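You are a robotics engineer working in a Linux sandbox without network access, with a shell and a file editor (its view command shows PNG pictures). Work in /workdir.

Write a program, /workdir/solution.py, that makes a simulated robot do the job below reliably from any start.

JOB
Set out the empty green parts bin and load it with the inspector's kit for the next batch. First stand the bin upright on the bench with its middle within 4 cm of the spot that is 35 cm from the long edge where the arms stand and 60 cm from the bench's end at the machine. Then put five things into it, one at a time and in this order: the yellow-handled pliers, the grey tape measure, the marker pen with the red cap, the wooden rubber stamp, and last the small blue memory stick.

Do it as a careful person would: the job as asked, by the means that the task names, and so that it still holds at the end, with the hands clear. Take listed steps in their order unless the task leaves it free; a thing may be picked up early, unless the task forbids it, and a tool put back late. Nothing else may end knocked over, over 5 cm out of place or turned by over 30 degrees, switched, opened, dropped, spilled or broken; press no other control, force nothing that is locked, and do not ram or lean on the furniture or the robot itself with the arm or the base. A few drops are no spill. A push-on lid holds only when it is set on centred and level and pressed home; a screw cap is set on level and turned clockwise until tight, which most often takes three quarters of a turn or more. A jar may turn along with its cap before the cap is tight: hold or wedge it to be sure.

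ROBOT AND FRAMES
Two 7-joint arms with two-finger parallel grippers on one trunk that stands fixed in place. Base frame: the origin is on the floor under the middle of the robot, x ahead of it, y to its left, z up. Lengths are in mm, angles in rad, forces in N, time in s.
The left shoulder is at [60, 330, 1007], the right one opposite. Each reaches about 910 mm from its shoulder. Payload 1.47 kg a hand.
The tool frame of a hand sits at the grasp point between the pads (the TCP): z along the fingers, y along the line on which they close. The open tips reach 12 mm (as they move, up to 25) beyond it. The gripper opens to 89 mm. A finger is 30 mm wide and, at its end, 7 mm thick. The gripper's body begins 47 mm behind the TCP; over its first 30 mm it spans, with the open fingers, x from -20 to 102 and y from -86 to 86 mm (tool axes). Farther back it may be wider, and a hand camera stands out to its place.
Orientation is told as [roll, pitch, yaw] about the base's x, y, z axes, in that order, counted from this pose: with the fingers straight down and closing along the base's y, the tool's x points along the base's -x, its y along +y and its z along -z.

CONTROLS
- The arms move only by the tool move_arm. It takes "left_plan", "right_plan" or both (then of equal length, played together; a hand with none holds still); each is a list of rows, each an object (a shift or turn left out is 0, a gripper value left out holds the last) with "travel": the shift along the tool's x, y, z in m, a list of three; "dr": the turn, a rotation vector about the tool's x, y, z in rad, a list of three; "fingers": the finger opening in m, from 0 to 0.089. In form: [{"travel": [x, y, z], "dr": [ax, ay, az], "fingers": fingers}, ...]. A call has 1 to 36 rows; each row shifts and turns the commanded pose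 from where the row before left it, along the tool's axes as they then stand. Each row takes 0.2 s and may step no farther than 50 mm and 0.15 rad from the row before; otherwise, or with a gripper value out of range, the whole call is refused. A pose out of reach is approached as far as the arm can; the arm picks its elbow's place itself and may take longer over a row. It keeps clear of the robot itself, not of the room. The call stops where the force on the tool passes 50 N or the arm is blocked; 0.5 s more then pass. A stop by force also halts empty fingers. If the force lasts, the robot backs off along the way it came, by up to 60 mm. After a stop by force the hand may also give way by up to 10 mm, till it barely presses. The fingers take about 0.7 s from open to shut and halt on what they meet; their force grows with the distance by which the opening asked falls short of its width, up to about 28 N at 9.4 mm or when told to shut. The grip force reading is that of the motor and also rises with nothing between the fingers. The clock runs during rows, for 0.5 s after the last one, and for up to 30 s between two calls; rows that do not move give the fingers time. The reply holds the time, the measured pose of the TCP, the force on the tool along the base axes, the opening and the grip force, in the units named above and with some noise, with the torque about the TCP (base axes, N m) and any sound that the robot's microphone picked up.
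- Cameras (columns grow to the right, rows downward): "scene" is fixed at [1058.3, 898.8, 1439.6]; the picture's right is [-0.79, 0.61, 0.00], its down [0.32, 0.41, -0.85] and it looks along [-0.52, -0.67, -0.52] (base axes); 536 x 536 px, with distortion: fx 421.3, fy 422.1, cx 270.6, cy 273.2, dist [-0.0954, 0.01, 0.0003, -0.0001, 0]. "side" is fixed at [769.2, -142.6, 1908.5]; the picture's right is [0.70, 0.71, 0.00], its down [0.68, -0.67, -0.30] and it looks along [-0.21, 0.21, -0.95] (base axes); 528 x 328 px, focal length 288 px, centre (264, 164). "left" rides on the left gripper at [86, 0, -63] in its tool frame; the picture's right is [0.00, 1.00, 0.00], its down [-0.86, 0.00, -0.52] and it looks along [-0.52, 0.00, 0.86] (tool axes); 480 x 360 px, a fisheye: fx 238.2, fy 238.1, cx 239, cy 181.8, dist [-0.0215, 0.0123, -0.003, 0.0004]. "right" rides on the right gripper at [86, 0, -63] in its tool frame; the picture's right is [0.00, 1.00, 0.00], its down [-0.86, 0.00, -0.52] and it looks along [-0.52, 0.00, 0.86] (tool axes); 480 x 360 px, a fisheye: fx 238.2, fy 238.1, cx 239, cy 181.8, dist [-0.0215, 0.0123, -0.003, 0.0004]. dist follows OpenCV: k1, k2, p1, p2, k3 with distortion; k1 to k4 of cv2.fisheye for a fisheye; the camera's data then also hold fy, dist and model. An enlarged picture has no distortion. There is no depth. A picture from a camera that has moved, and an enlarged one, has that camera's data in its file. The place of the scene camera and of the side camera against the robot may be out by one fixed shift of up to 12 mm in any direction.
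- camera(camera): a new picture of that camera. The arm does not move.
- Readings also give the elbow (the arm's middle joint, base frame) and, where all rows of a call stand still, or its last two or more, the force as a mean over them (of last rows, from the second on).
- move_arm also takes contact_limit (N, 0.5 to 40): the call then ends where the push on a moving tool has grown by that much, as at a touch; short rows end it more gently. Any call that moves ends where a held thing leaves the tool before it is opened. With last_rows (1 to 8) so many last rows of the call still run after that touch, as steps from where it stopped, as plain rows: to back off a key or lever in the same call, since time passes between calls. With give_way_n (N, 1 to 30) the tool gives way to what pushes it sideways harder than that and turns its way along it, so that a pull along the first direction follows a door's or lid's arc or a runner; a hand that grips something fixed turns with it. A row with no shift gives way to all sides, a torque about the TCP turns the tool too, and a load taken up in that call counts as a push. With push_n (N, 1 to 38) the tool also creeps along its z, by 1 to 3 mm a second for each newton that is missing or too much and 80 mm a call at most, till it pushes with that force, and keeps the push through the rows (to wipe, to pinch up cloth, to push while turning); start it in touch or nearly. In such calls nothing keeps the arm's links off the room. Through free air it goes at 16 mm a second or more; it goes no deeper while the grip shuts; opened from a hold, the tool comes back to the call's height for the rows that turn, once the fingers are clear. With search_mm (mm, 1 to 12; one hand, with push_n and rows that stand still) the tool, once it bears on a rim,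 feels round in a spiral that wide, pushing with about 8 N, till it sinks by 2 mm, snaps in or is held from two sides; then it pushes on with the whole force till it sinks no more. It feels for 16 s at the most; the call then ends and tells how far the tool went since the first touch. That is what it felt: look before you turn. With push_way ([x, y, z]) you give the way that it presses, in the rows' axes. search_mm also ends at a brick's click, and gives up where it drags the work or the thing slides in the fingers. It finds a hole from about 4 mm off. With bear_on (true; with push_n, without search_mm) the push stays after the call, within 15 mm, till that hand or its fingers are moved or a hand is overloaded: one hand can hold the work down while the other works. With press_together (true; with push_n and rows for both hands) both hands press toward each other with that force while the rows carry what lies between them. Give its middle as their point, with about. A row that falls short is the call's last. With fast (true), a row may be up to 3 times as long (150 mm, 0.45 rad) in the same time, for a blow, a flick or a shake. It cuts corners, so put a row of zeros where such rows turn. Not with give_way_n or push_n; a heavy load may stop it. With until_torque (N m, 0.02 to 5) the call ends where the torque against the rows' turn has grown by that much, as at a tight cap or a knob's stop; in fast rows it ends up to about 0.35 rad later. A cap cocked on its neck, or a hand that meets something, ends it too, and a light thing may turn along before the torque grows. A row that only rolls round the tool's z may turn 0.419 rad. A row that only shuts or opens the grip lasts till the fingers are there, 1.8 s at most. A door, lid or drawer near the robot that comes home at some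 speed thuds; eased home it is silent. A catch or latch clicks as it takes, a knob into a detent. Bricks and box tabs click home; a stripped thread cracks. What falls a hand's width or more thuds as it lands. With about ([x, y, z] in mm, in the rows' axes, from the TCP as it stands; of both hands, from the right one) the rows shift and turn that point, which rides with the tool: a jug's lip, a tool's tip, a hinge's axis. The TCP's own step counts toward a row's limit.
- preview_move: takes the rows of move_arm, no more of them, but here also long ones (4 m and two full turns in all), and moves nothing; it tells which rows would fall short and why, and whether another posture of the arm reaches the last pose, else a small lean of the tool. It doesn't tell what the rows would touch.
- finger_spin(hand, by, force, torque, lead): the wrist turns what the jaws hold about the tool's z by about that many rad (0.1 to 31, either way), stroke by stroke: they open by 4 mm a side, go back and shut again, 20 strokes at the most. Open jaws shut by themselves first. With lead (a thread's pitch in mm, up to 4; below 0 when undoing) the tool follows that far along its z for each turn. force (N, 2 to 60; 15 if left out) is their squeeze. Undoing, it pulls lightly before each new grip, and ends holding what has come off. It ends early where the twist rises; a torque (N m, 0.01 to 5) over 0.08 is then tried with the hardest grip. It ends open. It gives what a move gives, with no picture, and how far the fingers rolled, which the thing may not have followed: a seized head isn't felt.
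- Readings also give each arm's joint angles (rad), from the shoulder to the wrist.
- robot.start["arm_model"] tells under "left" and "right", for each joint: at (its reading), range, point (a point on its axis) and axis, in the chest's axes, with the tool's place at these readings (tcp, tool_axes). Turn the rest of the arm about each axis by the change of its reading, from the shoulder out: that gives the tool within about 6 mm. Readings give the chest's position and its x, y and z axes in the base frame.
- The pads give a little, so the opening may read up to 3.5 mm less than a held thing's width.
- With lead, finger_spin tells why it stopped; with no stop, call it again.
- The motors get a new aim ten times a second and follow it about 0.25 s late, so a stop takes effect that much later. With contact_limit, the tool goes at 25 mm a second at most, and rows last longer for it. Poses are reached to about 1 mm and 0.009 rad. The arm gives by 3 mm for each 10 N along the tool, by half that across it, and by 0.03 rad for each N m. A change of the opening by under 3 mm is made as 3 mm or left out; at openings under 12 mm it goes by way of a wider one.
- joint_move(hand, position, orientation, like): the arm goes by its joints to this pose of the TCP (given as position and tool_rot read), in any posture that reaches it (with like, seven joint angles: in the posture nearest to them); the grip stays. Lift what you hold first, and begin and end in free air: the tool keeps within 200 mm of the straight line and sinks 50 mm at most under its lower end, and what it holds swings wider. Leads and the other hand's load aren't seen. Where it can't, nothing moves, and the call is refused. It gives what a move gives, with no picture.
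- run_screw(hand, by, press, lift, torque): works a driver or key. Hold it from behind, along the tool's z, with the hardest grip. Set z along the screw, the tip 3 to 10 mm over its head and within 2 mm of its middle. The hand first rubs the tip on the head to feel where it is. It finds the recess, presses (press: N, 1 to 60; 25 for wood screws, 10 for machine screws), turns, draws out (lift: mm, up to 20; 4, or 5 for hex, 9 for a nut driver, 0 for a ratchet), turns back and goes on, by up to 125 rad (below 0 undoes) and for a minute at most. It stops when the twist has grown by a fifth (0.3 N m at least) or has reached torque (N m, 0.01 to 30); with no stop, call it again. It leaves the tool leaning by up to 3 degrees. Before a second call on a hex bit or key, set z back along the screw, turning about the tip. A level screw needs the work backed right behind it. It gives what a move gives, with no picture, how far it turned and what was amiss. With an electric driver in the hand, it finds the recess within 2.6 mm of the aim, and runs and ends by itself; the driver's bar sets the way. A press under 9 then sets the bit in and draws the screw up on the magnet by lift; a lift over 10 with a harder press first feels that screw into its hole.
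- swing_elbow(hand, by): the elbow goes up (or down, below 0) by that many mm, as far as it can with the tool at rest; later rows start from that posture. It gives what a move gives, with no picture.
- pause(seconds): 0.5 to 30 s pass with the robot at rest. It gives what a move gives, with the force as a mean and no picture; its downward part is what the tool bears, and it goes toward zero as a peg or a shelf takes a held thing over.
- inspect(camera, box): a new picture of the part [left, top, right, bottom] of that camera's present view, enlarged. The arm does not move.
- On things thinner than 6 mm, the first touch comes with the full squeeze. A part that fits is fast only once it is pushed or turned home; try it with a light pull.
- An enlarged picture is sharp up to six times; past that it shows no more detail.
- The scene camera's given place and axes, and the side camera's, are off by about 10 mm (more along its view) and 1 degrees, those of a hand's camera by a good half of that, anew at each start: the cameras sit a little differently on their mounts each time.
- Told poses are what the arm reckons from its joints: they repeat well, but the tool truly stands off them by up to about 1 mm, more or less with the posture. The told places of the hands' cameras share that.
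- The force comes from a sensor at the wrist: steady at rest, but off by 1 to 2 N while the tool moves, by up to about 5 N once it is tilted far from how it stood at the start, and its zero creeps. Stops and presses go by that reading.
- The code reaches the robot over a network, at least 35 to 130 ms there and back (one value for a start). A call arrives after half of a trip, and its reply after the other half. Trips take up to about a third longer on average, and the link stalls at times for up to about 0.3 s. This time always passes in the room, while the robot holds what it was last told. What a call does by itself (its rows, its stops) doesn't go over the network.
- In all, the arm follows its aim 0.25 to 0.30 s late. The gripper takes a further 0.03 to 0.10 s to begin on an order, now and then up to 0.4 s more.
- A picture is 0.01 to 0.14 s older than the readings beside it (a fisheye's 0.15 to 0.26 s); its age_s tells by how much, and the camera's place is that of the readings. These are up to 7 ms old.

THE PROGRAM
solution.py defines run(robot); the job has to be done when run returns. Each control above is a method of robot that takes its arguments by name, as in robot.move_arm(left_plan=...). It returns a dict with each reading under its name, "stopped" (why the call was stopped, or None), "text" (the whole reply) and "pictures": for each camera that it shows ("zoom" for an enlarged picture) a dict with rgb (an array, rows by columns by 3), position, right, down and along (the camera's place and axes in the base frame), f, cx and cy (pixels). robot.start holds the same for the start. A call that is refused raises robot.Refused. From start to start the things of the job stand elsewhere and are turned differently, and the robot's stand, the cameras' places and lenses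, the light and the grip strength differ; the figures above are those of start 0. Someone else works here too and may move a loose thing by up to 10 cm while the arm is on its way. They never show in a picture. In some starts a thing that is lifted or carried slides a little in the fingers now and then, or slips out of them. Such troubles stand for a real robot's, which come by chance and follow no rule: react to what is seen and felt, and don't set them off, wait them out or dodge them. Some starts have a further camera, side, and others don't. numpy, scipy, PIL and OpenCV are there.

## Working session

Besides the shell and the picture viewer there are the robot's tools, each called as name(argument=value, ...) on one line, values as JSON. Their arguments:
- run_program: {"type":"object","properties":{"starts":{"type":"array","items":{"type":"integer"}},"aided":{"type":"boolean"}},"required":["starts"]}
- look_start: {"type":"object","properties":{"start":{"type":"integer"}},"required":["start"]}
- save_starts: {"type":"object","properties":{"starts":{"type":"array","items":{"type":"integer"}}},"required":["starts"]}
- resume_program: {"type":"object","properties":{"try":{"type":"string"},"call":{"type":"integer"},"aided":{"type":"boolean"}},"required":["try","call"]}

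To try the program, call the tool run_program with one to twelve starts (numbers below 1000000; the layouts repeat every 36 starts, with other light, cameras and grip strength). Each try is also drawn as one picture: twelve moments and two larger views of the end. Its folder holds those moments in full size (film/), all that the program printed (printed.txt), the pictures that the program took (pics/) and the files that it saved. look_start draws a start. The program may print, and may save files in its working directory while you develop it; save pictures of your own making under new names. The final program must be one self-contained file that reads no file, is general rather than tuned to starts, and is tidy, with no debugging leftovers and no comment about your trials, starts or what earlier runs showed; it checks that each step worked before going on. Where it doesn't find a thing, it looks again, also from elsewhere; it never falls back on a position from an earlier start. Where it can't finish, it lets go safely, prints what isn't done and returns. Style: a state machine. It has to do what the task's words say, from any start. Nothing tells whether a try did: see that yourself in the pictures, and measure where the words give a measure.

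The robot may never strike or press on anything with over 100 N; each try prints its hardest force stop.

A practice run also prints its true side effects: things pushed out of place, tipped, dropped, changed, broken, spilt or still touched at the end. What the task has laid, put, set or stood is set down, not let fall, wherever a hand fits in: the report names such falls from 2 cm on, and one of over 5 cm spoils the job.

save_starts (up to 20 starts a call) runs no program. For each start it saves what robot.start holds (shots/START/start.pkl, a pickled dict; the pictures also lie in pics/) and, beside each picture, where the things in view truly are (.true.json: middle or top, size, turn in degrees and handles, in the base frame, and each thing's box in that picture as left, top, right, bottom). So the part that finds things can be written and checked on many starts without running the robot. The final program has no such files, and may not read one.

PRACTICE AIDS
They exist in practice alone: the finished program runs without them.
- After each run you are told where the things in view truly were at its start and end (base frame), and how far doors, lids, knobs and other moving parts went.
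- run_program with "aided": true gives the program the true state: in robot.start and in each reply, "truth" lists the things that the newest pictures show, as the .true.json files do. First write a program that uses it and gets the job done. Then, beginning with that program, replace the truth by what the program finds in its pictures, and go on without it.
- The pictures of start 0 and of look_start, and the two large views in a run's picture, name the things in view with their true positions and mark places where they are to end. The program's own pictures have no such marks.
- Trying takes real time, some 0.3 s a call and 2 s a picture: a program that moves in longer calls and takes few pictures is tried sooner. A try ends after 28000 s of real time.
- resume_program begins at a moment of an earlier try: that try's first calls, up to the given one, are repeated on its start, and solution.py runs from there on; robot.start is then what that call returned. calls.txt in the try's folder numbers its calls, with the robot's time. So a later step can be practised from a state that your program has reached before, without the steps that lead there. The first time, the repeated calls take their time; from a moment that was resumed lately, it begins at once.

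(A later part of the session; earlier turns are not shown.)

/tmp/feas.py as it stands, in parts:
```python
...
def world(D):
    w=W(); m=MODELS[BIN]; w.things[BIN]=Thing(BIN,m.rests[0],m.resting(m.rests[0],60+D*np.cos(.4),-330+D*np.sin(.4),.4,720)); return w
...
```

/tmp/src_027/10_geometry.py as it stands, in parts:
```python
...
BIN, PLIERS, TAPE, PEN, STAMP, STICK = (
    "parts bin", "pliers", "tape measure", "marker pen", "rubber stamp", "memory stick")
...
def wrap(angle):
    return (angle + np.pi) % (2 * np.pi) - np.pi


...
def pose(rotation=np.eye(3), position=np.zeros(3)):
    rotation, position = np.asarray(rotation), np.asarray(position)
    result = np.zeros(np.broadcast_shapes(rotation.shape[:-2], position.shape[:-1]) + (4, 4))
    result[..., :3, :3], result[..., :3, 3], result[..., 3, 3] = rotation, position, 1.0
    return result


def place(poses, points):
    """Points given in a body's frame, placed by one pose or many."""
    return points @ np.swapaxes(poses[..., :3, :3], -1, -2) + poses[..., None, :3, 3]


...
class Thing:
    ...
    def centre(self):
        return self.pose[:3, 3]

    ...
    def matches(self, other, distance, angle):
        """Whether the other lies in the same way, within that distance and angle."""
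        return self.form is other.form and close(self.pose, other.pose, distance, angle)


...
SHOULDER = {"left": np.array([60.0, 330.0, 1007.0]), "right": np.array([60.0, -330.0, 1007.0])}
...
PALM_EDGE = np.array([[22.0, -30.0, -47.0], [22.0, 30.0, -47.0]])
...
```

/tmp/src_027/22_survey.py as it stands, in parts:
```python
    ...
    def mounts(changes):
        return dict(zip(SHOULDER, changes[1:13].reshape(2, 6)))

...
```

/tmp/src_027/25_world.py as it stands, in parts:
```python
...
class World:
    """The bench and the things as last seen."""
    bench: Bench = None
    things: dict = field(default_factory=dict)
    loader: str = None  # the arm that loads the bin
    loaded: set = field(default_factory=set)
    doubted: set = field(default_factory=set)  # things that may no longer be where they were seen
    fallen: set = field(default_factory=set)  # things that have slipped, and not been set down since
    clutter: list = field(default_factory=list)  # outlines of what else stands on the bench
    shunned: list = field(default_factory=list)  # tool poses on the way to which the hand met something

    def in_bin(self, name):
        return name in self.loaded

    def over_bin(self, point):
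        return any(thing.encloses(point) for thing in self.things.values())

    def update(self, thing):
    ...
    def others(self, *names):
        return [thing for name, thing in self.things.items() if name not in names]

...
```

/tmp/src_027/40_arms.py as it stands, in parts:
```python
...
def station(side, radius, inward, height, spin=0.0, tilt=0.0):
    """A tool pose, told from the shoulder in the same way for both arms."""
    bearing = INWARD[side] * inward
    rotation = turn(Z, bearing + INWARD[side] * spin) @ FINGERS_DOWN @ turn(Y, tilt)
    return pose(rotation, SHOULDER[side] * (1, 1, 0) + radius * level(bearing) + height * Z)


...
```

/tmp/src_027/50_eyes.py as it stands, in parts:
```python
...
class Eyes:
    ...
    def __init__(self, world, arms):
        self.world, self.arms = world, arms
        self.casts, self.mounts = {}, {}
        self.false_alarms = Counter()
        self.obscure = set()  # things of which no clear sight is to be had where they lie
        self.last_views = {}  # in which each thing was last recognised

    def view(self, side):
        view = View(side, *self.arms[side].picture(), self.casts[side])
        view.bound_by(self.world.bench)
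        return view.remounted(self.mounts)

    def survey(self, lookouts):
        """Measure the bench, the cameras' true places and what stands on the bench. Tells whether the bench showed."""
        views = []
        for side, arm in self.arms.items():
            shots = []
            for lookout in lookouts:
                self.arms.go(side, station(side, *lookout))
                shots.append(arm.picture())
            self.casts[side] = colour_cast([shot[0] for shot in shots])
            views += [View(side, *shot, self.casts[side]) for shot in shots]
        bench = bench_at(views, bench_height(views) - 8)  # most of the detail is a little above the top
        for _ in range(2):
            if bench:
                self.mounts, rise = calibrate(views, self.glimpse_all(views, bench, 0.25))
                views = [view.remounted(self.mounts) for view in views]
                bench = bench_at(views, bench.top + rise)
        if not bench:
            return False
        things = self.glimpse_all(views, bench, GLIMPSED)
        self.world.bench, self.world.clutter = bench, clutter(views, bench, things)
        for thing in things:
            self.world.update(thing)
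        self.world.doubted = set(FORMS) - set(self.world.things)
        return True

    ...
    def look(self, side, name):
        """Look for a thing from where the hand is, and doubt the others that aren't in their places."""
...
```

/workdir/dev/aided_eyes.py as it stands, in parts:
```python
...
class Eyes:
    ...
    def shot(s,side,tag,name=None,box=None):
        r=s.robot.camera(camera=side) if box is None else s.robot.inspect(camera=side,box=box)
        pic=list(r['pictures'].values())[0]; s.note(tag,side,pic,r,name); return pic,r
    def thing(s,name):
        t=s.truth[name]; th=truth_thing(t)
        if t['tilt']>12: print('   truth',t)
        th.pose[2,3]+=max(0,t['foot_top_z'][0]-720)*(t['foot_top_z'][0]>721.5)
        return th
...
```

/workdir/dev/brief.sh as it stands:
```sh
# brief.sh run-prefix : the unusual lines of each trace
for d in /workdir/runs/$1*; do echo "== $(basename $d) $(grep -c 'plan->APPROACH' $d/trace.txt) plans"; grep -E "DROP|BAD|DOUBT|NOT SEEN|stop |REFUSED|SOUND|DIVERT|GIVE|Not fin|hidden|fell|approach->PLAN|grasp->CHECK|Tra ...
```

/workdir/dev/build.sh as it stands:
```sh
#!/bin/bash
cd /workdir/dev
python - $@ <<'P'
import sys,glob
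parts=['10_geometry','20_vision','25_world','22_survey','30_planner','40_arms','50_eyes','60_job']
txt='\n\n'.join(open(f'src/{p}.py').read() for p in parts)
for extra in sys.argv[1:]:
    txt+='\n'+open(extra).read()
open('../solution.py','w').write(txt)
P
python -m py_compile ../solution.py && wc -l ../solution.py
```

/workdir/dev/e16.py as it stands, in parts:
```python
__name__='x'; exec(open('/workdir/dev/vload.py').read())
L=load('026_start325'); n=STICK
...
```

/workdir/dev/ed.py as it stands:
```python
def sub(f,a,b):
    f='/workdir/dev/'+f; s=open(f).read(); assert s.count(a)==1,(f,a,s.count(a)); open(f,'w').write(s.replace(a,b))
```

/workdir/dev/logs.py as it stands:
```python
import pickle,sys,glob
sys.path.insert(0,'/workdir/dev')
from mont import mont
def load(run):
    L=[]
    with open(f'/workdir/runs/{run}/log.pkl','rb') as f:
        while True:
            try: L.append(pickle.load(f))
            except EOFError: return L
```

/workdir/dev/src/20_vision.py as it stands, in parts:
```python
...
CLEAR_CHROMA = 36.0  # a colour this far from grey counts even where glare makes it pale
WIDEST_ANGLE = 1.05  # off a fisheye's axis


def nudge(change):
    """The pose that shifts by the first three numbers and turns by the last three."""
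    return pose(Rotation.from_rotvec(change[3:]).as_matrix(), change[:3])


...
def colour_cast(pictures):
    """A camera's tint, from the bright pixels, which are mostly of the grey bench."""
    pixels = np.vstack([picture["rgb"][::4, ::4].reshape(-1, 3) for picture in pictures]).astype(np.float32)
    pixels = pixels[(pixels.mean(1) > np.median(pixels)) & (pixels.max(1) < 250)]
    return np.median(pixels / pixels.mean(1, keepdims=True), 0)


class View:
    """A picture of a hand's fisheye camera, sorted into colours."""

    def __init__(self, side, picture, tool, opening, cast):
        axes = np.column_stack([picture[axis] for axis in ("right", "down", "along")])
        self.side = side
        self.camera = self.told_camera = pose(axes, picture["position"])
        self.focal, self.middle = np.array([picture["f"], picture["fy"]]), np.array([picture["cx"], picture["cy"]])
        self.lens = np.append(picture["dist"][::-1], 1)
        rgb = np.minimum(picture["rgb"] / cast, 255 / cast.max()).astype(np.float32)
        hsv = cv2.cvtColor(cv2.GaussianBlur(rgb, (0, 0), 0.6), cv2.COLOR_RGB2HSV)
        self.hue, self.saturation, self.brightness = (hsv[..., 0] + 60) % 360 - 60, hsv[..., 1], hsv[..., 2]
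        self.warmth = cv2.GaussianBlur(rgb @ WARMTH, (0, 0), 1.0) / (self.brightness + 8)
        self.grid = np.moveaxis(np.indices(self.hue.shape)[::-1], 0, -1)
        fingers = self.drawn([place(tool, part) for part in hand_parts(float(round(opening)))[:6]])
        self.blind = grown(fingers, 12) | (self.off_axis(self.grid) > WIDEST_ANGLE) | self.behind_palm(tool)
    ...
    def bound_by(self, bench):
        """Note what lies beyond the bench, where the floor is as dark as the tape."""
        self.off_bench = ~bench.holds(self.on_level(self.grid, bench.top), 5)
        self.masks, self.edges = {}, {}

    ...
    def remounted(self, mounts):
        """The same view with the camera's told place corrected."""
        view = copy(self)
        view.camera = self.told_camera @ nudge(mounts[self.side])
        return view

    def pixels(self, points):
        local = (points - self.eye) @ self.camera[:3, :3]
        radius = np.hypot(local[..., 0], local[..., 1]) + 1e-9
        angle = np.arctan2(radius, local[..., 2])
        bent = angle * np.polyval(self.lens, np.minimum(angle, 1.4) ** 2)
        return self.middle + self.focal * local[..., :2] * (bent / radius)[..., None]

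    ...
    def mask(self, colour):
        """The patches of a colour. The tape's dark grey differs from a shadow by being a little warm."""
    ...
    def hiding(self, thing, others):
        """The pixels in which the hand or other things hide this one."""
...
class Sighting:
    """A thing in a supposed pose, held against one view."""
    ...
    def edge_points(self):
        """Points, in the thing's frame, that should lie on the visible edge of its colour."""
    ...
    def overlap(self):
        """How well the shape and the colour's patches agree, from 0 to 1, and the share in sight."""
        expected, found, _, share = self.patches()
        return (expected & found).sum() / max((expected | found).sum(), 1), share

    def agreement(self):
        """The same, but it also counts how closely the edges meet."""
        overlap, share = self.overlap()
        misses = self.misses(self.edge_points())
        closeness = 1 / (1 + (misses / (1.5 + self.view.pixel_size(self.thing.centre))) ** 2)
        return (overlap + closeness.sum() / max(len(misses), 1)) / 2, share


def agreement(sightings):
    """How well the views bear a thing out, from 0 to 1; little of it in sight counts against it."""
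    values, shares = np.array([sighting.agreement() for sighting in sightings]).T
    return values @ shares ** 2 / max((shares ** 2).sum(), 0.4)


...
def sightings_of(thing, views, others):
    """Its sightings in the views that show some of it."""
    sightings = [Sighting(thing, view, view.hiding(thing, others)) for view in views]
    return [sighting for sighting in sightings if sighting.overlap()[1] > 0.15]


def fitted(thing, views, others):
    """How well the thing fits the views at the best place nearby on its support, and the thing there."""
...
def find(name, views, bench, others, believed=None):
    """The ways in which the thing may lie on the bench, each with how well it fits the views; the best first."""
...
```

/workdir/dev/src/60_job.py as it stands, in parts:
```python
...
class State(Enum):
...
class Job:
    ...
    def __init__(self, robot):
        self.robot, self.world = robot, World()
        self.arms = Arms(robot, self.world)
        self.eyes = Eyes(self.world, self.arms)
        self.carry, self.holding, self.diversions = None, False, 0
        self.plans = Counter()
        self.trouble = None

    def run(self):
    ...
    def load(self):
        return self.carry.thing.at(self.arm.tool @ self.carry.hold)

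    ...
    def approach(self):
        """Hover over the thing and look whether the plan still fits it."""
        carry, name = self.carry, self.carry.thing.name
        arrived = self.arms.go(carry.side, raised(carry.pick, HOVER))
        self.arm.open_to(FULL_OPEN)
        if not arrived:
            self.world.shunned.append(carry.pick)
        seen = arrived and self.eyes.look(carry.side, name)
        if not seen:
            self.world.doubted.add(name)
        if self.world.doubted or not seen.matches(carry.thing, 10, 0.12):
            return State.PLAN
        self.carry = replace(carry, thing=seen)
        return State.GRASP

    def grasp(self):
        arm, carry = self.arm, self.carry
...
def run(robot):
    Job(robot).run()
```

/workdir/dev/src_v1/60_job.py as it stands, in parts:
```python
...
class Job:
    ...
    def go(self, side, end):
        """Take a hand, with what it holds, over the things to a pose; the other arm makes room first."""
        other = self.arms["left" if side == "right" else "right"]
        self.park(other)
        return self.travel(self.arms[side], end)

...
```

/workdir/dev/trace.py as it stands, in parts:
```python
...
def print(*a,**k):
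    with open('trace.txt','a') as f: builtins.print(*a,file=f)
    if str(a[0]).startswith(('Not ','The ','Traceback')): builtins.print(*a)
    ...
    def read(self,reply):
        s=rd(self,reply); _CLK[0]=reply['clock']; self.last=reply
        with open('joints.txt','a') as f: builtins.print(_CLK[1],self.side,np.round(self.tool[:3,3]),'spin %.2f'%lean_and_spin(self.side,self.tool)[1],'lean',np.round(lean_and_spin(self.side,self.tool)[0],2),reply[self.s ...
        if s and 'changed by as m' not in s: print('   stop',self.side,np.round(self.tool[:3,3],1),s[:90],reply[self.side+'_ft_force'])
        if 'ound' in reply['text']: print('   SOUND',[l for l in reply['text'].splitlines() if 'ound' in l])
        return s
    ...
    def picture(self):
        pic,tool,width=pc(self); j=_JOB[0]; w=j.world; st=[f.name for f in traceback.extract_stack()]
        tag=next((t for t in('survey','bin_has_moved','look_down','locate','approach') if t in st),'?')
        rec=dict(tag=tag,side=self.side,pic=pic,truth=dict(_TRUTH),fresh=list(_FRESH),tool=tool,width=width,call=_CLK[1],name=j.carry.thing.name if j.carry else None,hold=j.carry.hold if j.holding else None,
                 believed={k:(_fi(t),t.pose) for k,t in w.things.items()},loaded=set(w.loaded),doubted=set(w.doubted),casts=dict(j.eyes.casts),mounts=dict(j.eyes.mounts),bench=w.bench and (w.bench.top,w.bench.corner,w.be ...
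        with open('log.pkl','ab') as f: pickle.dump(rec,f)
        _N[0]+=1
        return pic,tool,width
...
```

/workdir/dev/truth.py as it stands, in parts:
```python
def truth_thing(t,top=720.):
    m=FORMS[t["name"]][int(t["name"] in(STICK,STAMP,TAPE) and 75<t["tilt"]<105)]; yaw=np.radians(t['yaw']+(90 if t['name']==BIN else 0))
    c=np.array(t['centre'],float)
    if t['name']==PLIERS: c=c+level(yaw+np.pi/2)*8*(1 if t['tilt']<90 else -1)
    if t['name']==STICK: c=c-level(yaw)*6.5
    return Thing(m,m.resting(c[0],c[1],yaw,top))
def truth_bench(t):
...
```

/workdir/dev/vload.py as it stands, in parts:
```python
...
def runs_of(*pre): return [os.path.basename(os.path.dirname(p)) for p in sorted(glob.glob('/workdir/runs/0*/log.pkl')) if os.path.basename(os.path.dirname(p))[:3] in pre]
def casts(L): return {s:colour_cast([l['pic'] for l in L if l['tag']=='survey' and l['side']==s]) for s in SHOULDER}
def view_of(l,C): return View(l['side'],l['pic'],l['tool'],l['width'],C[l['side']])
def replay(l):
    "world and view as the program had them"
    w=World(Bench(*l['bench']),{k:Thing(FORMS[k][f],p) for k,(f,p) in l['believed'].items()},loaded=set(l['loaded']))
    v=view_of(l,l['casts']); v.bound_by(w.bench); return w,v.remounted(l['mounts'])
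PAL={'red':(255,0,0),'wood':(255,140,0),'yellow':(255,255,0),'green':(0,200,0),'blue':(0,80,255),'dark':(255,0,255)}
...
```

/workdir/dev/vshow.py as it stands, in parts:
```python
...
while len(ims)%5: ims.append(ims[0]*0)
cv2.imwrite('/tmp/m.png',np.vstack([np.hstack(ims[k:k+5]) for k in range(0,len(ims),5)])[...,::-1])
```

```bash
cd /workdir/dev; cat > e17.py <<'E'
__name__='x'; exec(open('/workdir/dev/vload.py').read())
L=load('033_start542'); ims=[]
for i in (12,13,14):
    l=L[i]; w,v=replay(l); n=BIN
    R=find(n,[v],w.bench,w.others(n),w.things.get(n)); tr=truth_thing(l['truth'][n],w.bench.top)
    print(i,[(round(float(s),2),t.centre.round().tolist(),round(float(t.yaw),2)) for s,t in R[:4]], 'truth',agreement(sightings_of(tr,[v],w.others(n))),fitted(tr,[v],w.others(n))[1].centre)
    col=[]
    for th in (tr,R[0][1]):
        im=(255*(l['pic']['rgb']/255.)**.6).astype(np.uint8)
        cv2.drawContours(im,cv2.findContours(v.mask('green').astype(np.uint8),cv2.RETR_LIST,cv2.CHAIN_APPROX_NONE)[0],-1,(0,255,255),1)
        cv2.drawContours(im,cv2.findContours(v.blind.astype(np.uint8),cv2.RETR_LIST,cv2.CHAIN_APPROX_NONE)[0],-1,(255,255,0),1)
        s=Sighting(th,v,v.hiding(th,w.others(n)))
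        for p in v.pixels(place(th.pose,s.edge_points())): cv2.circle(im,tuple(int(round(x)) for x in p),1,(255,0,255),-1)
        col.append(im)
    ims.append(np.vstack(col))
cv2.imwrite('/tmp/m.png',np.hstack(ims)[...,::-1])
E
OMP_NUM_THREADS=1 python e17.py
```

```text
12 [(0.8, [786.0, 318.0, 782.0], -1.61), (0.76, [786.0, 316.0, 782.0], -1.61), (0.76, [786.0, 316.0, 782.0], -1.61), (0.74, [785.0, 304.0, 782.0], 1.52)] truth 0.6922004493725322 [785.69 317.62 781.59]
13 [(0.76, [785.0, 290.0, 782.0], 1.53), (0.71, [786.0, 303.0, 782.0], -1.6), (0.7, [786.0, 311.0, 782.0], -1.61), (0.66, [786.0, 302.0, 782.0], -1.66)] truth 0.6746724663061396 [786.43 328.97 781.59]
14 [(0.93, [788.0, 332.0, 782.0], -1.62), (0.79, [786.0, 307.0, 782.0], 1.52), (0.79, [786.0, 307.0, 782.0], 1.52), (0.44, [796.0, 339.0, 782.0], -1.99)] truth 0.885818856418345 [787.75 331.57 781.59]
```

View /tmp/m.png

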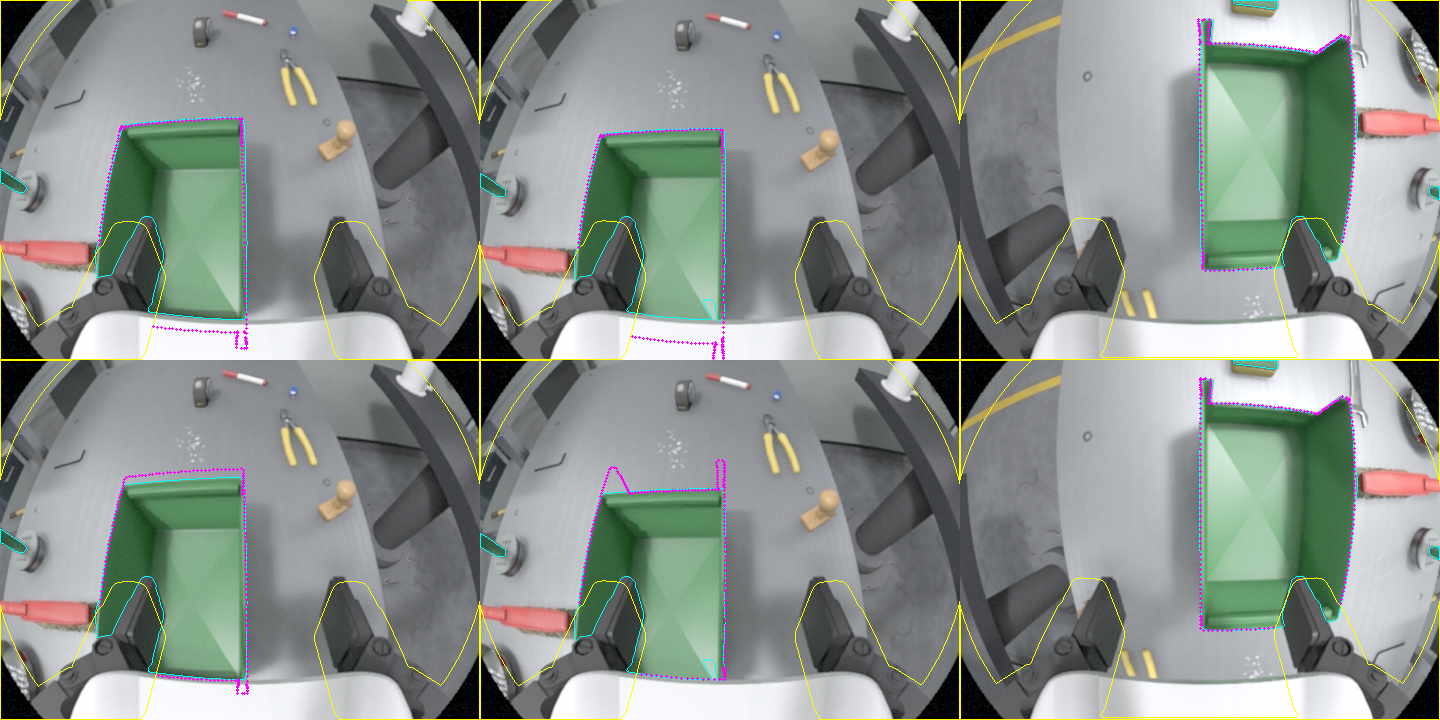

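```bash
cd /workdir/dev; cat > e18.py <<'E'
__name__='x'; exec(open('/workdir/dev/vload.py').read())
rows=[]
for r in runs_of('024','025','026','028','029','030','033'):
    L=load(r); last=L[-1]
    for s in SHOULDER:
        S=[l for l in L if l['side']==s and l['width']>85][:12]
        g=np.array([cv2.GaussianBlur(l['pic']['rgb'].astype(np.float32).mean(2),(0,0),1) for l in S])
        # palm edge: a vertical gradient that is in the same row in all pictures
        gy=np.median(np.abs(g[:,2:]-g[:,:-2]),0)
        tops=[]
        for c in (170,200,240,280,310):
            col=gy[270:,c-4:c+5].mean(1); tops.append(271+col.argmax() if col.max()>6 else 360)
        l=S[0]; v=view_of(l,last['casts']); m=last['mounts'][s]
        told=v.pixels(place(l['tool'],PALM_EDGE))[:,1].min(); cal=v.remounted(last['mounts']).pixels(place(l['tool'],PALM_EDGE))[:,1].min()
        rows.append((r,s,np.sort(tops)[1],told,cal,*m))
A=np.array([x[2:] for x in rows]); ok=A[:,0]<355
print('n',len(A),'palm visible',ok.sum()); print('mount std',A[:,3:].std(0)*[1,1,1,1e3,1e3,1e3],'max',np.abs(A[:,3:]).max(0)*[1,1,1,1e3,1e3,1e3])
for k,n in((1,'told'),(2,'cal')): print(n,np.percentile(A[ok,k]-A[ok,0],[0,5,25,50,75,95,100]))
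for x in sorted([x for x in rows if x[2]<355],key=lambda x:x[2]-x[4])[:8]: print(x[0],x[1],np.array(x[2:8]))
for x in sorted([x for x in rows if x[2]<355],key=lambda x:x[2]-x[3])[:5]: print('told',x[0],x[1],np.array(x[2:8]))
print('cal range',np.percentile(A[:,2],[0,5,50,95,100]))
E
OMP_NUM_THREADS=1 python e18.py
```

```text
n 146 palm visible 67
mount std [4.1  3.22 7.34 6.19 7.33 6.98] max [12.03  9.25 20.84 18.46 20.66 19.69]
told [-4.07 -1.87  0.97  3.7  14.83 34.88 50.83]
cal [-29.13 -18.94 -14.81 -10.88  -6.88  16.69  54.68]
030_start436 left [300.   350.83 354.68  -3.27  -2.47   0.36]
029_start427 left [319.   352.76 367.81   0.5   -3.36   4.9 ]
026_start327 left [349.   350.54 377.86   5.93  -0.16  14.17]
024_start301 left [349.   352.09 368.78   3.21   0.94   9.01]
026_start335 left [347.   350.02 356.49  -3.91  -4.95  -1.67]
033_start542 right [326.   353.07 325.44   8.55   1.05  -8.87]
025_start314 right [354.   353.69 350.91   1.36  -0.51  -1.93]
026_start331 left [338.   353.37 333.57  -0.54  -0.12 -10.35]
told 030_start436 left [300.   350.83 354.68  -3.27  -2.47   0.36]
told 033_start542 left [321.   368.95 315.29   1.77   5.31 -20.84]
told 026_start333 right [316.   353.78 306.15   3.01   7.53 -13.83]
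told 024_start311 right [330.   365.36 314.11   3.64   4.6  -20.19]
told 029_start427 left [319.   352.76 367.81   0.5   -3.36   4.9 ]
cal range [306.15 321.21 349.28 381.   393.  ]
```

```bash
cd /workdir/dev; cp -r src /tmp/src_032; python - <<'E'
from ed import sub
sub('src/20_vision.py','''    """A picture of a hand's fisheye camera, sorted into colours."""

    def __init__(self, side, picture, tool, opening, cast):
        axes = np.column_stack([picture[axis] for axis in ("right", "down", "along")])
        self.side = side
        self.camera = self.told_camera = pose(axes, picture["position"])
''','''    """A picture of a hand's fisheye camera, sorted into colours; `mount` corrects the camera's told place."""

    def __init__(self, side, picture, tool, opening, cast, mount):
        axes = np.column_stack([picture[axis] for axis in ("right", "down", "along")])
        self.side, self.told_camera = side, pose(axes, picture["position"])
        self.camera = self.told_camera @ nudge(mount)
''')
sub('src/20_vision.py','''        """The same view with the camera's told place corrected."""''','''        """The same view with another correction of the camera's place."""''')
sub('src/50_eyes.py','''        self.casts, self.mounts = {}, {}
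''','''        self.casts, self.mounts = {}, {side: np.zeros(6) for side in SHOULDER}
''')
sub('src/50_eyes.py','''    def view(self, side):
        view = View(side, *self.arms[side].picture(), self.casts[side])
        view.bound_by(self.world.bench)
        return view.remounted(self.mounts)
''','''    def views_of(self, shots):
        return [View(side, *shot, self.casts[side], self.mounts[side]) for side in shots for shot in shots[side]]

    def view(self, side):
        view, = self.views_of({side: [self.arms[side].picture()]})
        view.bound_by(self.world.bench)
        return view
''')
sub('src/50_eyes.py','''        views = []
        for side, arm in self.arms.items():
            shots = []
            for lookout in lookouts:
                self.arms.go(side, station(side, *lookout))
                shots.append(arm.picture())
            self.casts[side] = colour_cast([shot[0] for shot in shots])
            views += [View(side, *shot, self.casts[side]) for shot in shots]
''','''        shots = {side: [] for side in self.arms}
        for side, arm in self.arms.items():
            for lookout in lookouts:
                self.arms.go(side, station(side, *lookout))
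                shots[side].append(arm.picture())
            self.casts[side] = colour_cast([shot[0] for shot in shots[side]])
        views = self.views_of(shots)
''')
sub('src/50_eyes.py','''                views = [view.remounted(self.mounts) for view in views]
''','''                views = self.views_of(shots)
''')
sub('src/60_job.py','''        if not arrived:
            self.world.shunned.append(carry.pick)
        seen = arrived and self.eyes.look(carry.side, name)
        if not seen:
            self.world.doubted.add(name)
        if self.world.doubted or not seen.matches(carry.thing, 10, 0.12):
            return State.PLAN
''','''        seen = arrived and self.eyes.look(carry.side, name)
        self.misfits = 0 if seen and seen.matches(carry.thing, 10, 0.12) else self.misfits + 1
        if not arrived or self.misfits > 1:  # the hand has to come in another way
            self.world.shunned.append(carry.pick)
        if not seen or self.misfits > 1:
            self.world.doubted.add(name)
        if self.world.doubted or self.misfits:
            return State.PLAN
''')
sub('src/60_job.py','''        self.plans = Counter()
''','''        self.plans = Counter()
        self.misfits = 0  # approaches in a row at which the thing wasn't seen as planned
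''')
sub('src/25_world.py','# tool poses on the way to which the hand met something','# tool poses that have given trouble')
sub('vload.py',"def view_of(l,C): return View(l['side'],l['pic'],l['tool'],l['width'],C[l['side']])","def view_of(l,C,m=np.zeros(6)): return View(l['side'],l['pic'],l['tool'],l['width'],C[l['side']],m)")
sub('vload.py',"v=view_of(l,l['casts']); v.bound_by(w.bench); return w,v.remounted(l['mounts'])","v=view_of(l,l['casts'],l['mounts'][l['side']]); v.bound_by(w.bench); return w,v")
E
OMP_NUM_THREADS=1 python e17.py
cat > e19.py <<'E'
__name__='x'; exec(open('/workdir/dev/vload.py').read())
ims=[]
for r,s in (('033_start542','left'),('033_start542','right'),('030_start436','left'),('029_start427','left'),('026_start327','left'),('024_start301','left'),('026_start333','right'),('024_start311','right'),('029_start428','right')):
    L=load(r); l=[l for l in L if l['side']==s and l['width']>85][-1]; v=view_of(l,L[-1]['casts'],L[-1]['mounts'][s])
    im=(255*(l['pic']['rgb']/255.)**.7).astype(np.uint8)
    cv2.drawContours(im,cv2.findContours(v.blind.astype(np.uint8),cv2.RETR_LIST,cv2.CHAIN_APPROX_NONE)[0],-1,(255,255,0),1); cv2.putText(im,r+s,(130,200),0,.5,(255,0,0),1); ims.append(im[170:])
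cv2.imwrite('/tmp/m2.png',np.vstack([np.hstack(ims[k:k+3]) for k in (0,3,6)])[...,::-1])
E
OMP_NUM_THREADS=1 python e19.py
```

```text
12 [(0.71, [785.0, 296.0, 782.0], 1.53), (0.7, [785.0, 300.0, 782.0], 1.52), (0.46, [786.0, 329.0, 782.0], -1.62), (0.45, [786.0, 330.0, 782.0], -1.62)] truth 0.34229574341774066 [786.17 329.51 781.59]
13 [(0.72, [785.0, 291.0, 782.0], 1.53), (0.69, [785.0, 303.0, 782.0], 1.5), (0.44, [795.0, 294.0, 782.0], 1.96), (0.43, [803.0, 293.0, 782.0], 2.82)] truth 0.3301316925106263 [786.65 329.7  781.59]
14 [(0.93, [788.0, 332.0, 782.0], -1.62), (0.8, [786.0, 307.0, 782.0], 1.52), (0.79, [786.0, 307.0, 782.0], 1.52), (0.44, [796.0, 340.0, 782.0], -1.98)] truth 0.8866158630373754 [787.8  331.6  781.59]
```

View /tmp/m2.png

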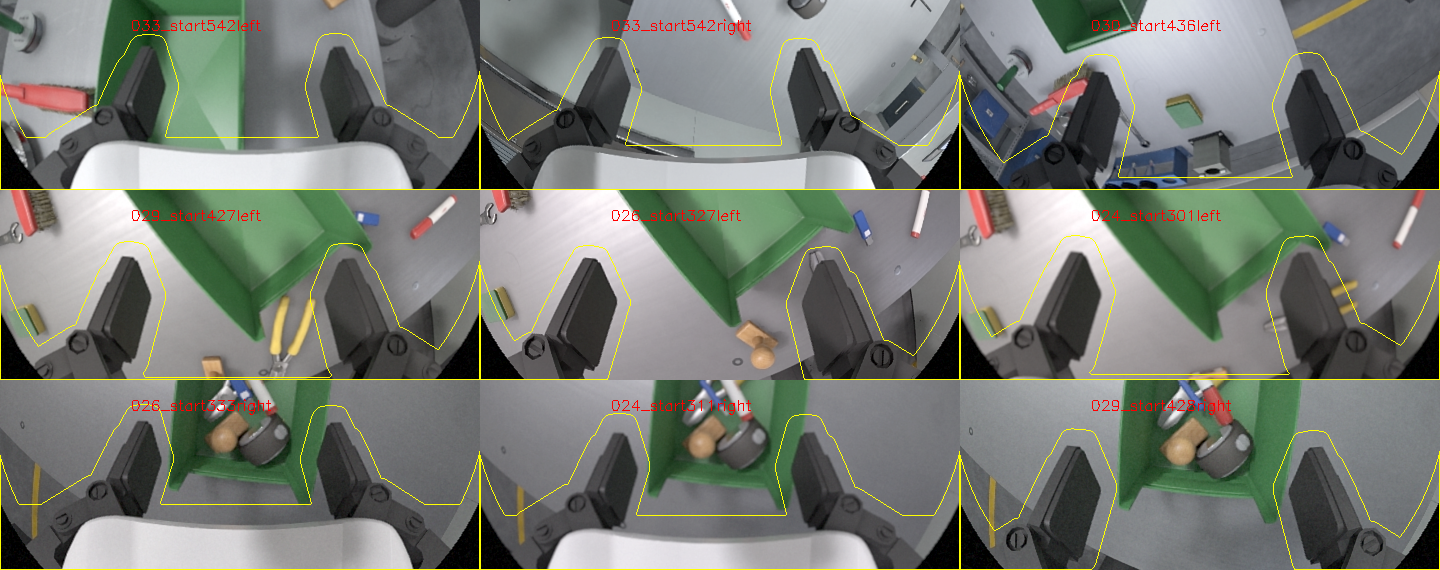

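```bash
cd /workdir/dev; cat vreg.py; cat vrep.py | head -40; cat par.sh vl.sh
```

```text
# vreg.py 'run prefixes' names 'python statements' : finds things in logged looks without a prior
exec(open('/workdir/dev/vload.py').read())
def cases(pre,names):
    for run in runs_of(*pre):
        L=load(run)
        for i,l in enumerate(L):
            if l['tag'] not in('approach','look_down'): continue
            for n in names:
                if n in l['fresh']: yield run,i,l,n
def truth_of(l,n,w):
    t=l['truth'][n]; th=truth_thing(t,w.bench.top)
    return th.at(raised(th.pose,t['centre'][2]-720+w.bench.top-th.centre[2])) if n in w.loaded else th
def one(a):
    run,i,l,n=a; w,v=replay(l); th=truth_of(l,n,w)
    if np.linalg.norm(th.centre-v.eye)>400 or Sighting(th,v,v.hiding(th,w.others(n) if n not in w.loaded else [w.things[BIN]])).overlap()[1]<.9: return
    if any(np.linalg.norm(truth_thing(l['truth'][o]).centre[:2]-w.things[o].centre[:2])>20 for o in l['fresh'] if o in FORMS and o!=n): return
    if n in w.loaded and any(KIT.index(o)>KIT.index(n) for o in w.loaded): return
    R=sorted([r for r in find(n,[v],w.bench,w.others(n)) if np.linalg.norm(r[1].centre-v.eye)<450],key=lambda r:-r[0])
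    if not R: return run,i,n,n in w.loaded,0,99,0,0
    s,f=R[0]; rival=max([s for s,t in R if np.linalg.norm((t.centre-th.centre)[:2])>30],default=0)
    return run,i,n,n in w.loaded,s,np.linalg.norm((f.centre-th.centre)[:2])-(7 if n==STICK else 0),rival,FORMS[n].index(f.form)
if __name__=='__main__':
    import multiprocessing as mp
    names=[n for n in FORMS if n.split()[-1] in sys.argv[2] or sys.argv[2]=='all']
    C=list(cases(sys.argv[1].split(),names))
    for st in sys.argv[3:] or ['']:
        exec(st)
        with mp.get_context('fork').Pool(2) as p: R=[r for r in p.map(one,C,4) if r]
        print('==',st)
        for n in names:
            for inb in(False,True):
                r=[x for x in R if x[2]==n and x[3]==inb]
                if r: print(f"{n:13s} {'in ' if inb else 'out'} n{len(r)} score",np.percentile([x[4] for x in r],[0,10,50]),'err',np.percentile([x[5] for x in r],[50,90,100]),'rival %.2f'%max(x[6] for x in r),'bad',[(x[0][1:3]+'_'+x[0][9:],x[1],round(float(x[4]),2),round(x[5]),x[7]) for x in r if x[5]>(12 if inb else 6) or x[4]<(.45 if inb else .65)][:8])
exec(open('vload.py').read())
res=pickle.load(open('/tmp/l1.pkl','rb'))+pickle.load(open('/tmp/l2.pkl','rb'))
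bad=[]
for k in FORMS:
  for inbin in(False,True):
    R=[x for x in res if x['k']==k and x['inbin']==inbin]
    if not R: continue
    D=np.array([[*x['d'][:2],np.degrees(x['a'])] for x in R]); sc=np.array([x['sc'] for x in R]); ok=(np.hypot(D[:,0],D[:,1])<6)&(abs(D[:,2])<6)&np.array([x['f']==0 for x in R])
    print(k,inbin,len(R),'bad',(~ok).sum(),'mean',D[ok].mean(0),'sd',D[ok].std(0),'score',np.percentile(sc,[0,10,50]))
    bad+=[x for x,o in zip(R,ok) if not o]
if len(sys.argv)>1: bad=[x for k in FORMS for x in [y for y in res if y['k']==k and not y['inbin']][::5][:7]]
print(len(bad)); bad=bad[:42]
for x in bad: cv2.putText(x['im'],f"{x['sc']:.2f} f{x['f']} {x['d'][0]:.0f},{x['d'][1]:.0f},{np.degrees(x['a']):.0f} t{x['tilt']}",(3,195),0,.45,(255,255,0),1)
mont([x['im'] for x in bad],7,tags=[f"{x['r'][:3]}_{x['r'][9:]}:{x['i']}" for x in bad])
# par.sh script.py 'run prefixes'
export OMP_NUM_THREADS=1; cd /workdir/dev
R=($(python -c "
exec(open('vload.py').read()); print(*runs_of(*'$2'.split()))")); n=$((${#R[@]}/2))
python $1 ${R[@]:0:$n} > /tmp/e1 2>&1 & python $1 ${R[@]:$n} > /tmp/e2 2>&1; wait; cat /tmp/e1 /tmp/e2
export OMP_NUM_THREADS=1; cd /workdir/dev
R=($(python -c "
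exec(open('vload.py').read()); print(*runs_of(*'${1:-007 008 011}'.split()))")); n=$((${#R[@]}*5/9))
python vlook.py /tmp/l1.pkl ${R[@]:0:$n} & python vlook.py /tmp/l2.pkl ${R[@]:$n}; wait
```

```bash
cd /workdir/dev; python - <<'E'
from ed import sub
sub('src/20_vision.py','''    """How well the views bear a thing out, from 0 to 1; little of it in sight counts against it."""
    values, shares = np.array([sighting.agreement() for sighting in sightings]).T
    return values @ shares ** 2 / max((shares ** 2).sum(), 0.4)
''','''    """How well the views bear a thing out, from 0 to 1; less than enough of it in sight counts against it."""
    values, shares = np.array([sighting.agreement() for sighting in sightings]).T
    enough = ENOUGH_OF_BIN if sightings[0].thing.name == BIN else ENOUGH_OF_THING
    return values @ shares ** 2 / max((shares ** 2).sum(), enough ** 2)
''')
sub('src/20_vision.py','''WIDEST_ANGLE = 1.05  # off a fisheye's axis
''','''WIDEST_ANGLE = 1.05  # off a fisheye's axis
ENOUGH_OF_BIN, ENOUGH_OF_THING = 0.35, 0.63  # the share that has to be in sight
''')
E
OMP_NUM_THREADS=1 python e17.py
cat > e20.py <<'E'
__name__='x'; exec(open('/workdir/dev/vload.py').read())
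import multiprocessing as mp
def one(run):
    global ENOUGH_OF_BIN
    out=[]; L=load(run)
    for i,l in enumerate(L):
        if l['tag'] not in('approach','look_down') or BIN not in l['fresh'] or l['name']!=BIN: continue
        w,v=replay(l); tr=truth_thing(l['truth'][BIN],w.bench.top)
        if np.linalg.norm(tr.centre-v.eye)>450: continue
        o=w.others(BIN); share=Sighting(tr,v,v.hiding(tr,o)).overlap()[1]; r=[run[1:3]+'_'+run[9:],i,round(share,2)]
        for ENOUGH_OF_BIN in (.63,.35):
            for b in (w.things[BIN],None):
                R=[x for x in find(BIN,[v],w.bench,o,b) if np.linalg.norm(x[1].centre-v.eye)<450]
                r+=[(round(R[0][0],2),round(np.linalg.norm(R[0][1].centre-tr.centre)+100*(abs(wrap(R[0][1].yaw-tr.yaw))>1),1)) if R else (0,999)]
        out.append(r)
    return out
with mp.get_context('fork').Pool(2) as p: R=sum(p.map(one,runs_of('024','025','026','028','029','030','033')),[])
print(len(R),'share',np.percentile([r[2] for r in R],[0,10,50]))
for k,n in enumerate(('old prior','old none','new prior','new none')):
    a=np.array([r[3+k] for r in R]); print(n,'score',np.percentile(a[:,0],[0,5,50]),'err',np.percentile(a[:,1],[50,90,99,100]),'bad',((a[:,1]>7)|(a[:,0]<.6)).sum())
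for r in R:
    if any(e>7 or s<.6 for s,e in r[5:]): print(str(r).replace('np.float64',''))
E
time OMP_NUM_THREADS=1 python e20.py
```

```text
12 [(0.99, [786.0, 329.0, 782.0], -1.62), (0.99, [786.0, 330.0, 782.0], -1.62), (0.98, [786.0, 330.0, 782.0], -1.62), (0.71, [785.0, 296.0, 782.0], 1.53)] truth 0.8126021136029231 [786.17 329.51 781.59]
13 [(0.98, [787.0, 330.0, 782.0], -1.63), (0.98, [787.0, 330.0, 782.0], -1.62), (0.98, [787.0, 330.0, 782.0], -1.62), (0.72, [785.0, 291.0, 782.0], 1.53)] truth 0.8380084450038991 [786.65 329.7  781.59]
14 [(0.93, [788.0, 332.0, 782.0], -1.62), (0.8, [786.0, 307.0, 782.0], 1.52), (0.79, [786.0, 307.0, 782.0], 1.52), (0.44, [796.0, 340.0, 782.0], -1.98)] truth 0.8866158630373754 [787.8  331.6  781.59]Traceback (most recent call last):
  File "/workdir/dev/e20.py", line 17, in <module>
    with mp.get_context('fork').Pool(2) as p: R=sum(p.map(one,runs_of('024','025','026','028','029','030','033')),[])
                                                    ~~~~~^^^^^^^^^^^^^^^^^^^^^^^^^^^^^^^^^^^^^^^^^^^^^^^^^^^^^^^^
    return self._map_async(func, iterable, mapstar, chunksize).get()
           ~~~~~~~~~~~~~~~~~~~~~~~~~~~~~~~~~~~~~~~~~~~~~~~~~~~~~~~^^
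    raise self._value
    put(task)
    ~~~^^^^^^
    self._send_bytes(_ForkingPickler.dumps(obj))
                     ~~~~~~~~~~~~~~~~~~~~~^^^^^
    cls(buf, protocol).dump(obj)
    ~~~~~~~~~~~~~~~~~~~~~~~^^^^^
_pickle.PicklingError: Can't pickle <function one at 0x7f0689c93880>: import of module 'x' failed

real	0m1.030s
user	0m0.872s
sys	0m0.119s
```

```bash
cd /workdir/dev; sed -i "s/^__name__='x'; //" e20.py; time OMP_NUM_THREADS=1 python e20.py
```

```text
304 share [0.38 0.65 0.82]
old prior score [0.7  0.83 0.97] err [  1.8    3.4  141.89 159.1 ] bad 17
old none score [0.7  0.78 0.92] err [  1.9    3.4  150.73 159.1 ] bad 18
new prior score [0.85 0.9  0.97] err [1.8  3.17 4.3  8.1 ] bad 1
new none score [0.78 0.86 0.92] err [  1.9    3.2  107.33 155.9 ] bad 5
['24_311', 17, (0.54), ((0.88), (155.9)), ((0.88), (155.9)), ((0.93), (3.7)), ((0.89), (155.9))]
['24_311', 19, (0.52), ((0.88), (155.5)), ((0.88), (155.5)), ((0.94), (3.5)), ((0.89), (155.5))]
['25_312', 14, (0.62), ((0.82), (8.1)), ((0.77), (8.0)), ((0.89), (8.1)), ((0.84), (107.5))]
['29_430', 14, (0.64), ((0.83), (1.8)), ((0.82), (151.0)), ((0.85), (1.8)), ((0.84), (152.5))]
['30_437', 10, (0.54), ((0.77), (159.1)), ((0.77), (159.1)), ((0.91), (1.9)), ((0.87), (101.7))]
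real	3m58.582s
user	7m32.289s
sys	0m4.007s
```

```bash
cd /workdir/dev; time OMP_NUM_THREADS=1 timeout 560 python vreg.py '029' 'pliers measure pen stamp stick' 2>&1 | sed 's/np.float64//g' | cut -c1-330; ./build.sh truth.py trace.py
```

```text
== 
pliers        out n41 score [0.76 0.79 0.85] err [1.39 2.79 4.03] rival 0.69 bad []
pliers        in  n12 score [0.86 0.87 0.89] err [1.23 1.59 2.4 ] rival 0.62 bad []
tape measure  out n55 score [0.64 0.78 0.91] err [ 1.81  5.82 50.27] rival 0.64 bad [('29_425', 8, 0.83, 8, 0), ('29_432', 9, 0.77, 6, 0), ('29_433', 13, 0.71, 8, 0), ('29_433', 14, 0.64, 50, 1), ('29_433', 17, 0.73, 7, 0), ('29_435', 15, 0.81, 8, 0)]
tape measure  in  n12 score [0.7  0.74 0.81] err [1.44 2.27 2.48] rival 0.00 bad []
marker pen    out n39 score [0.72 0.8  0.86] err [2.06 3.9  5.28] rival 0.83 bad []
marker pen    in  n15 score [0.78 0.82 0.84] err [1.43 2.89 4.52] rival 0.70 bad []
rubber stamp  out n46 score [0.81 0.86 0.91] err [1.52 3.39 8.71] rival 0.72 bad [('29_429', 14, 0.85, 9, 0)]
rubber stamp  in  n29 score [0.6  0.63 0.74] err [ 1.95 23.06 31.88] rival 0.61 bad [('29_424', 38, 0.61, 32, 2), ('29_425', 35, 0.6, 19, 1), ('29_430', 33, 0.64, 23, 1), ('29_430', 35, 0.65, 23, 1), ('29_430', 37, 0.65, 23, 1), ('29_431', 32, 0.62, 24, 2)]
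memory stick  out n98 score [0.71 0.82 0.89] err [-5.29 -3.58 -0.12] rival 0.00 bad []
memory stick  in  n11 score [0.81 0.81 0.84] err [-5.84 -5.35 -4.66] rival 0.00 bad []
2055 ../solution.py
real	1m31.280s
user	2m44.779s
sys	0m11.780s
```

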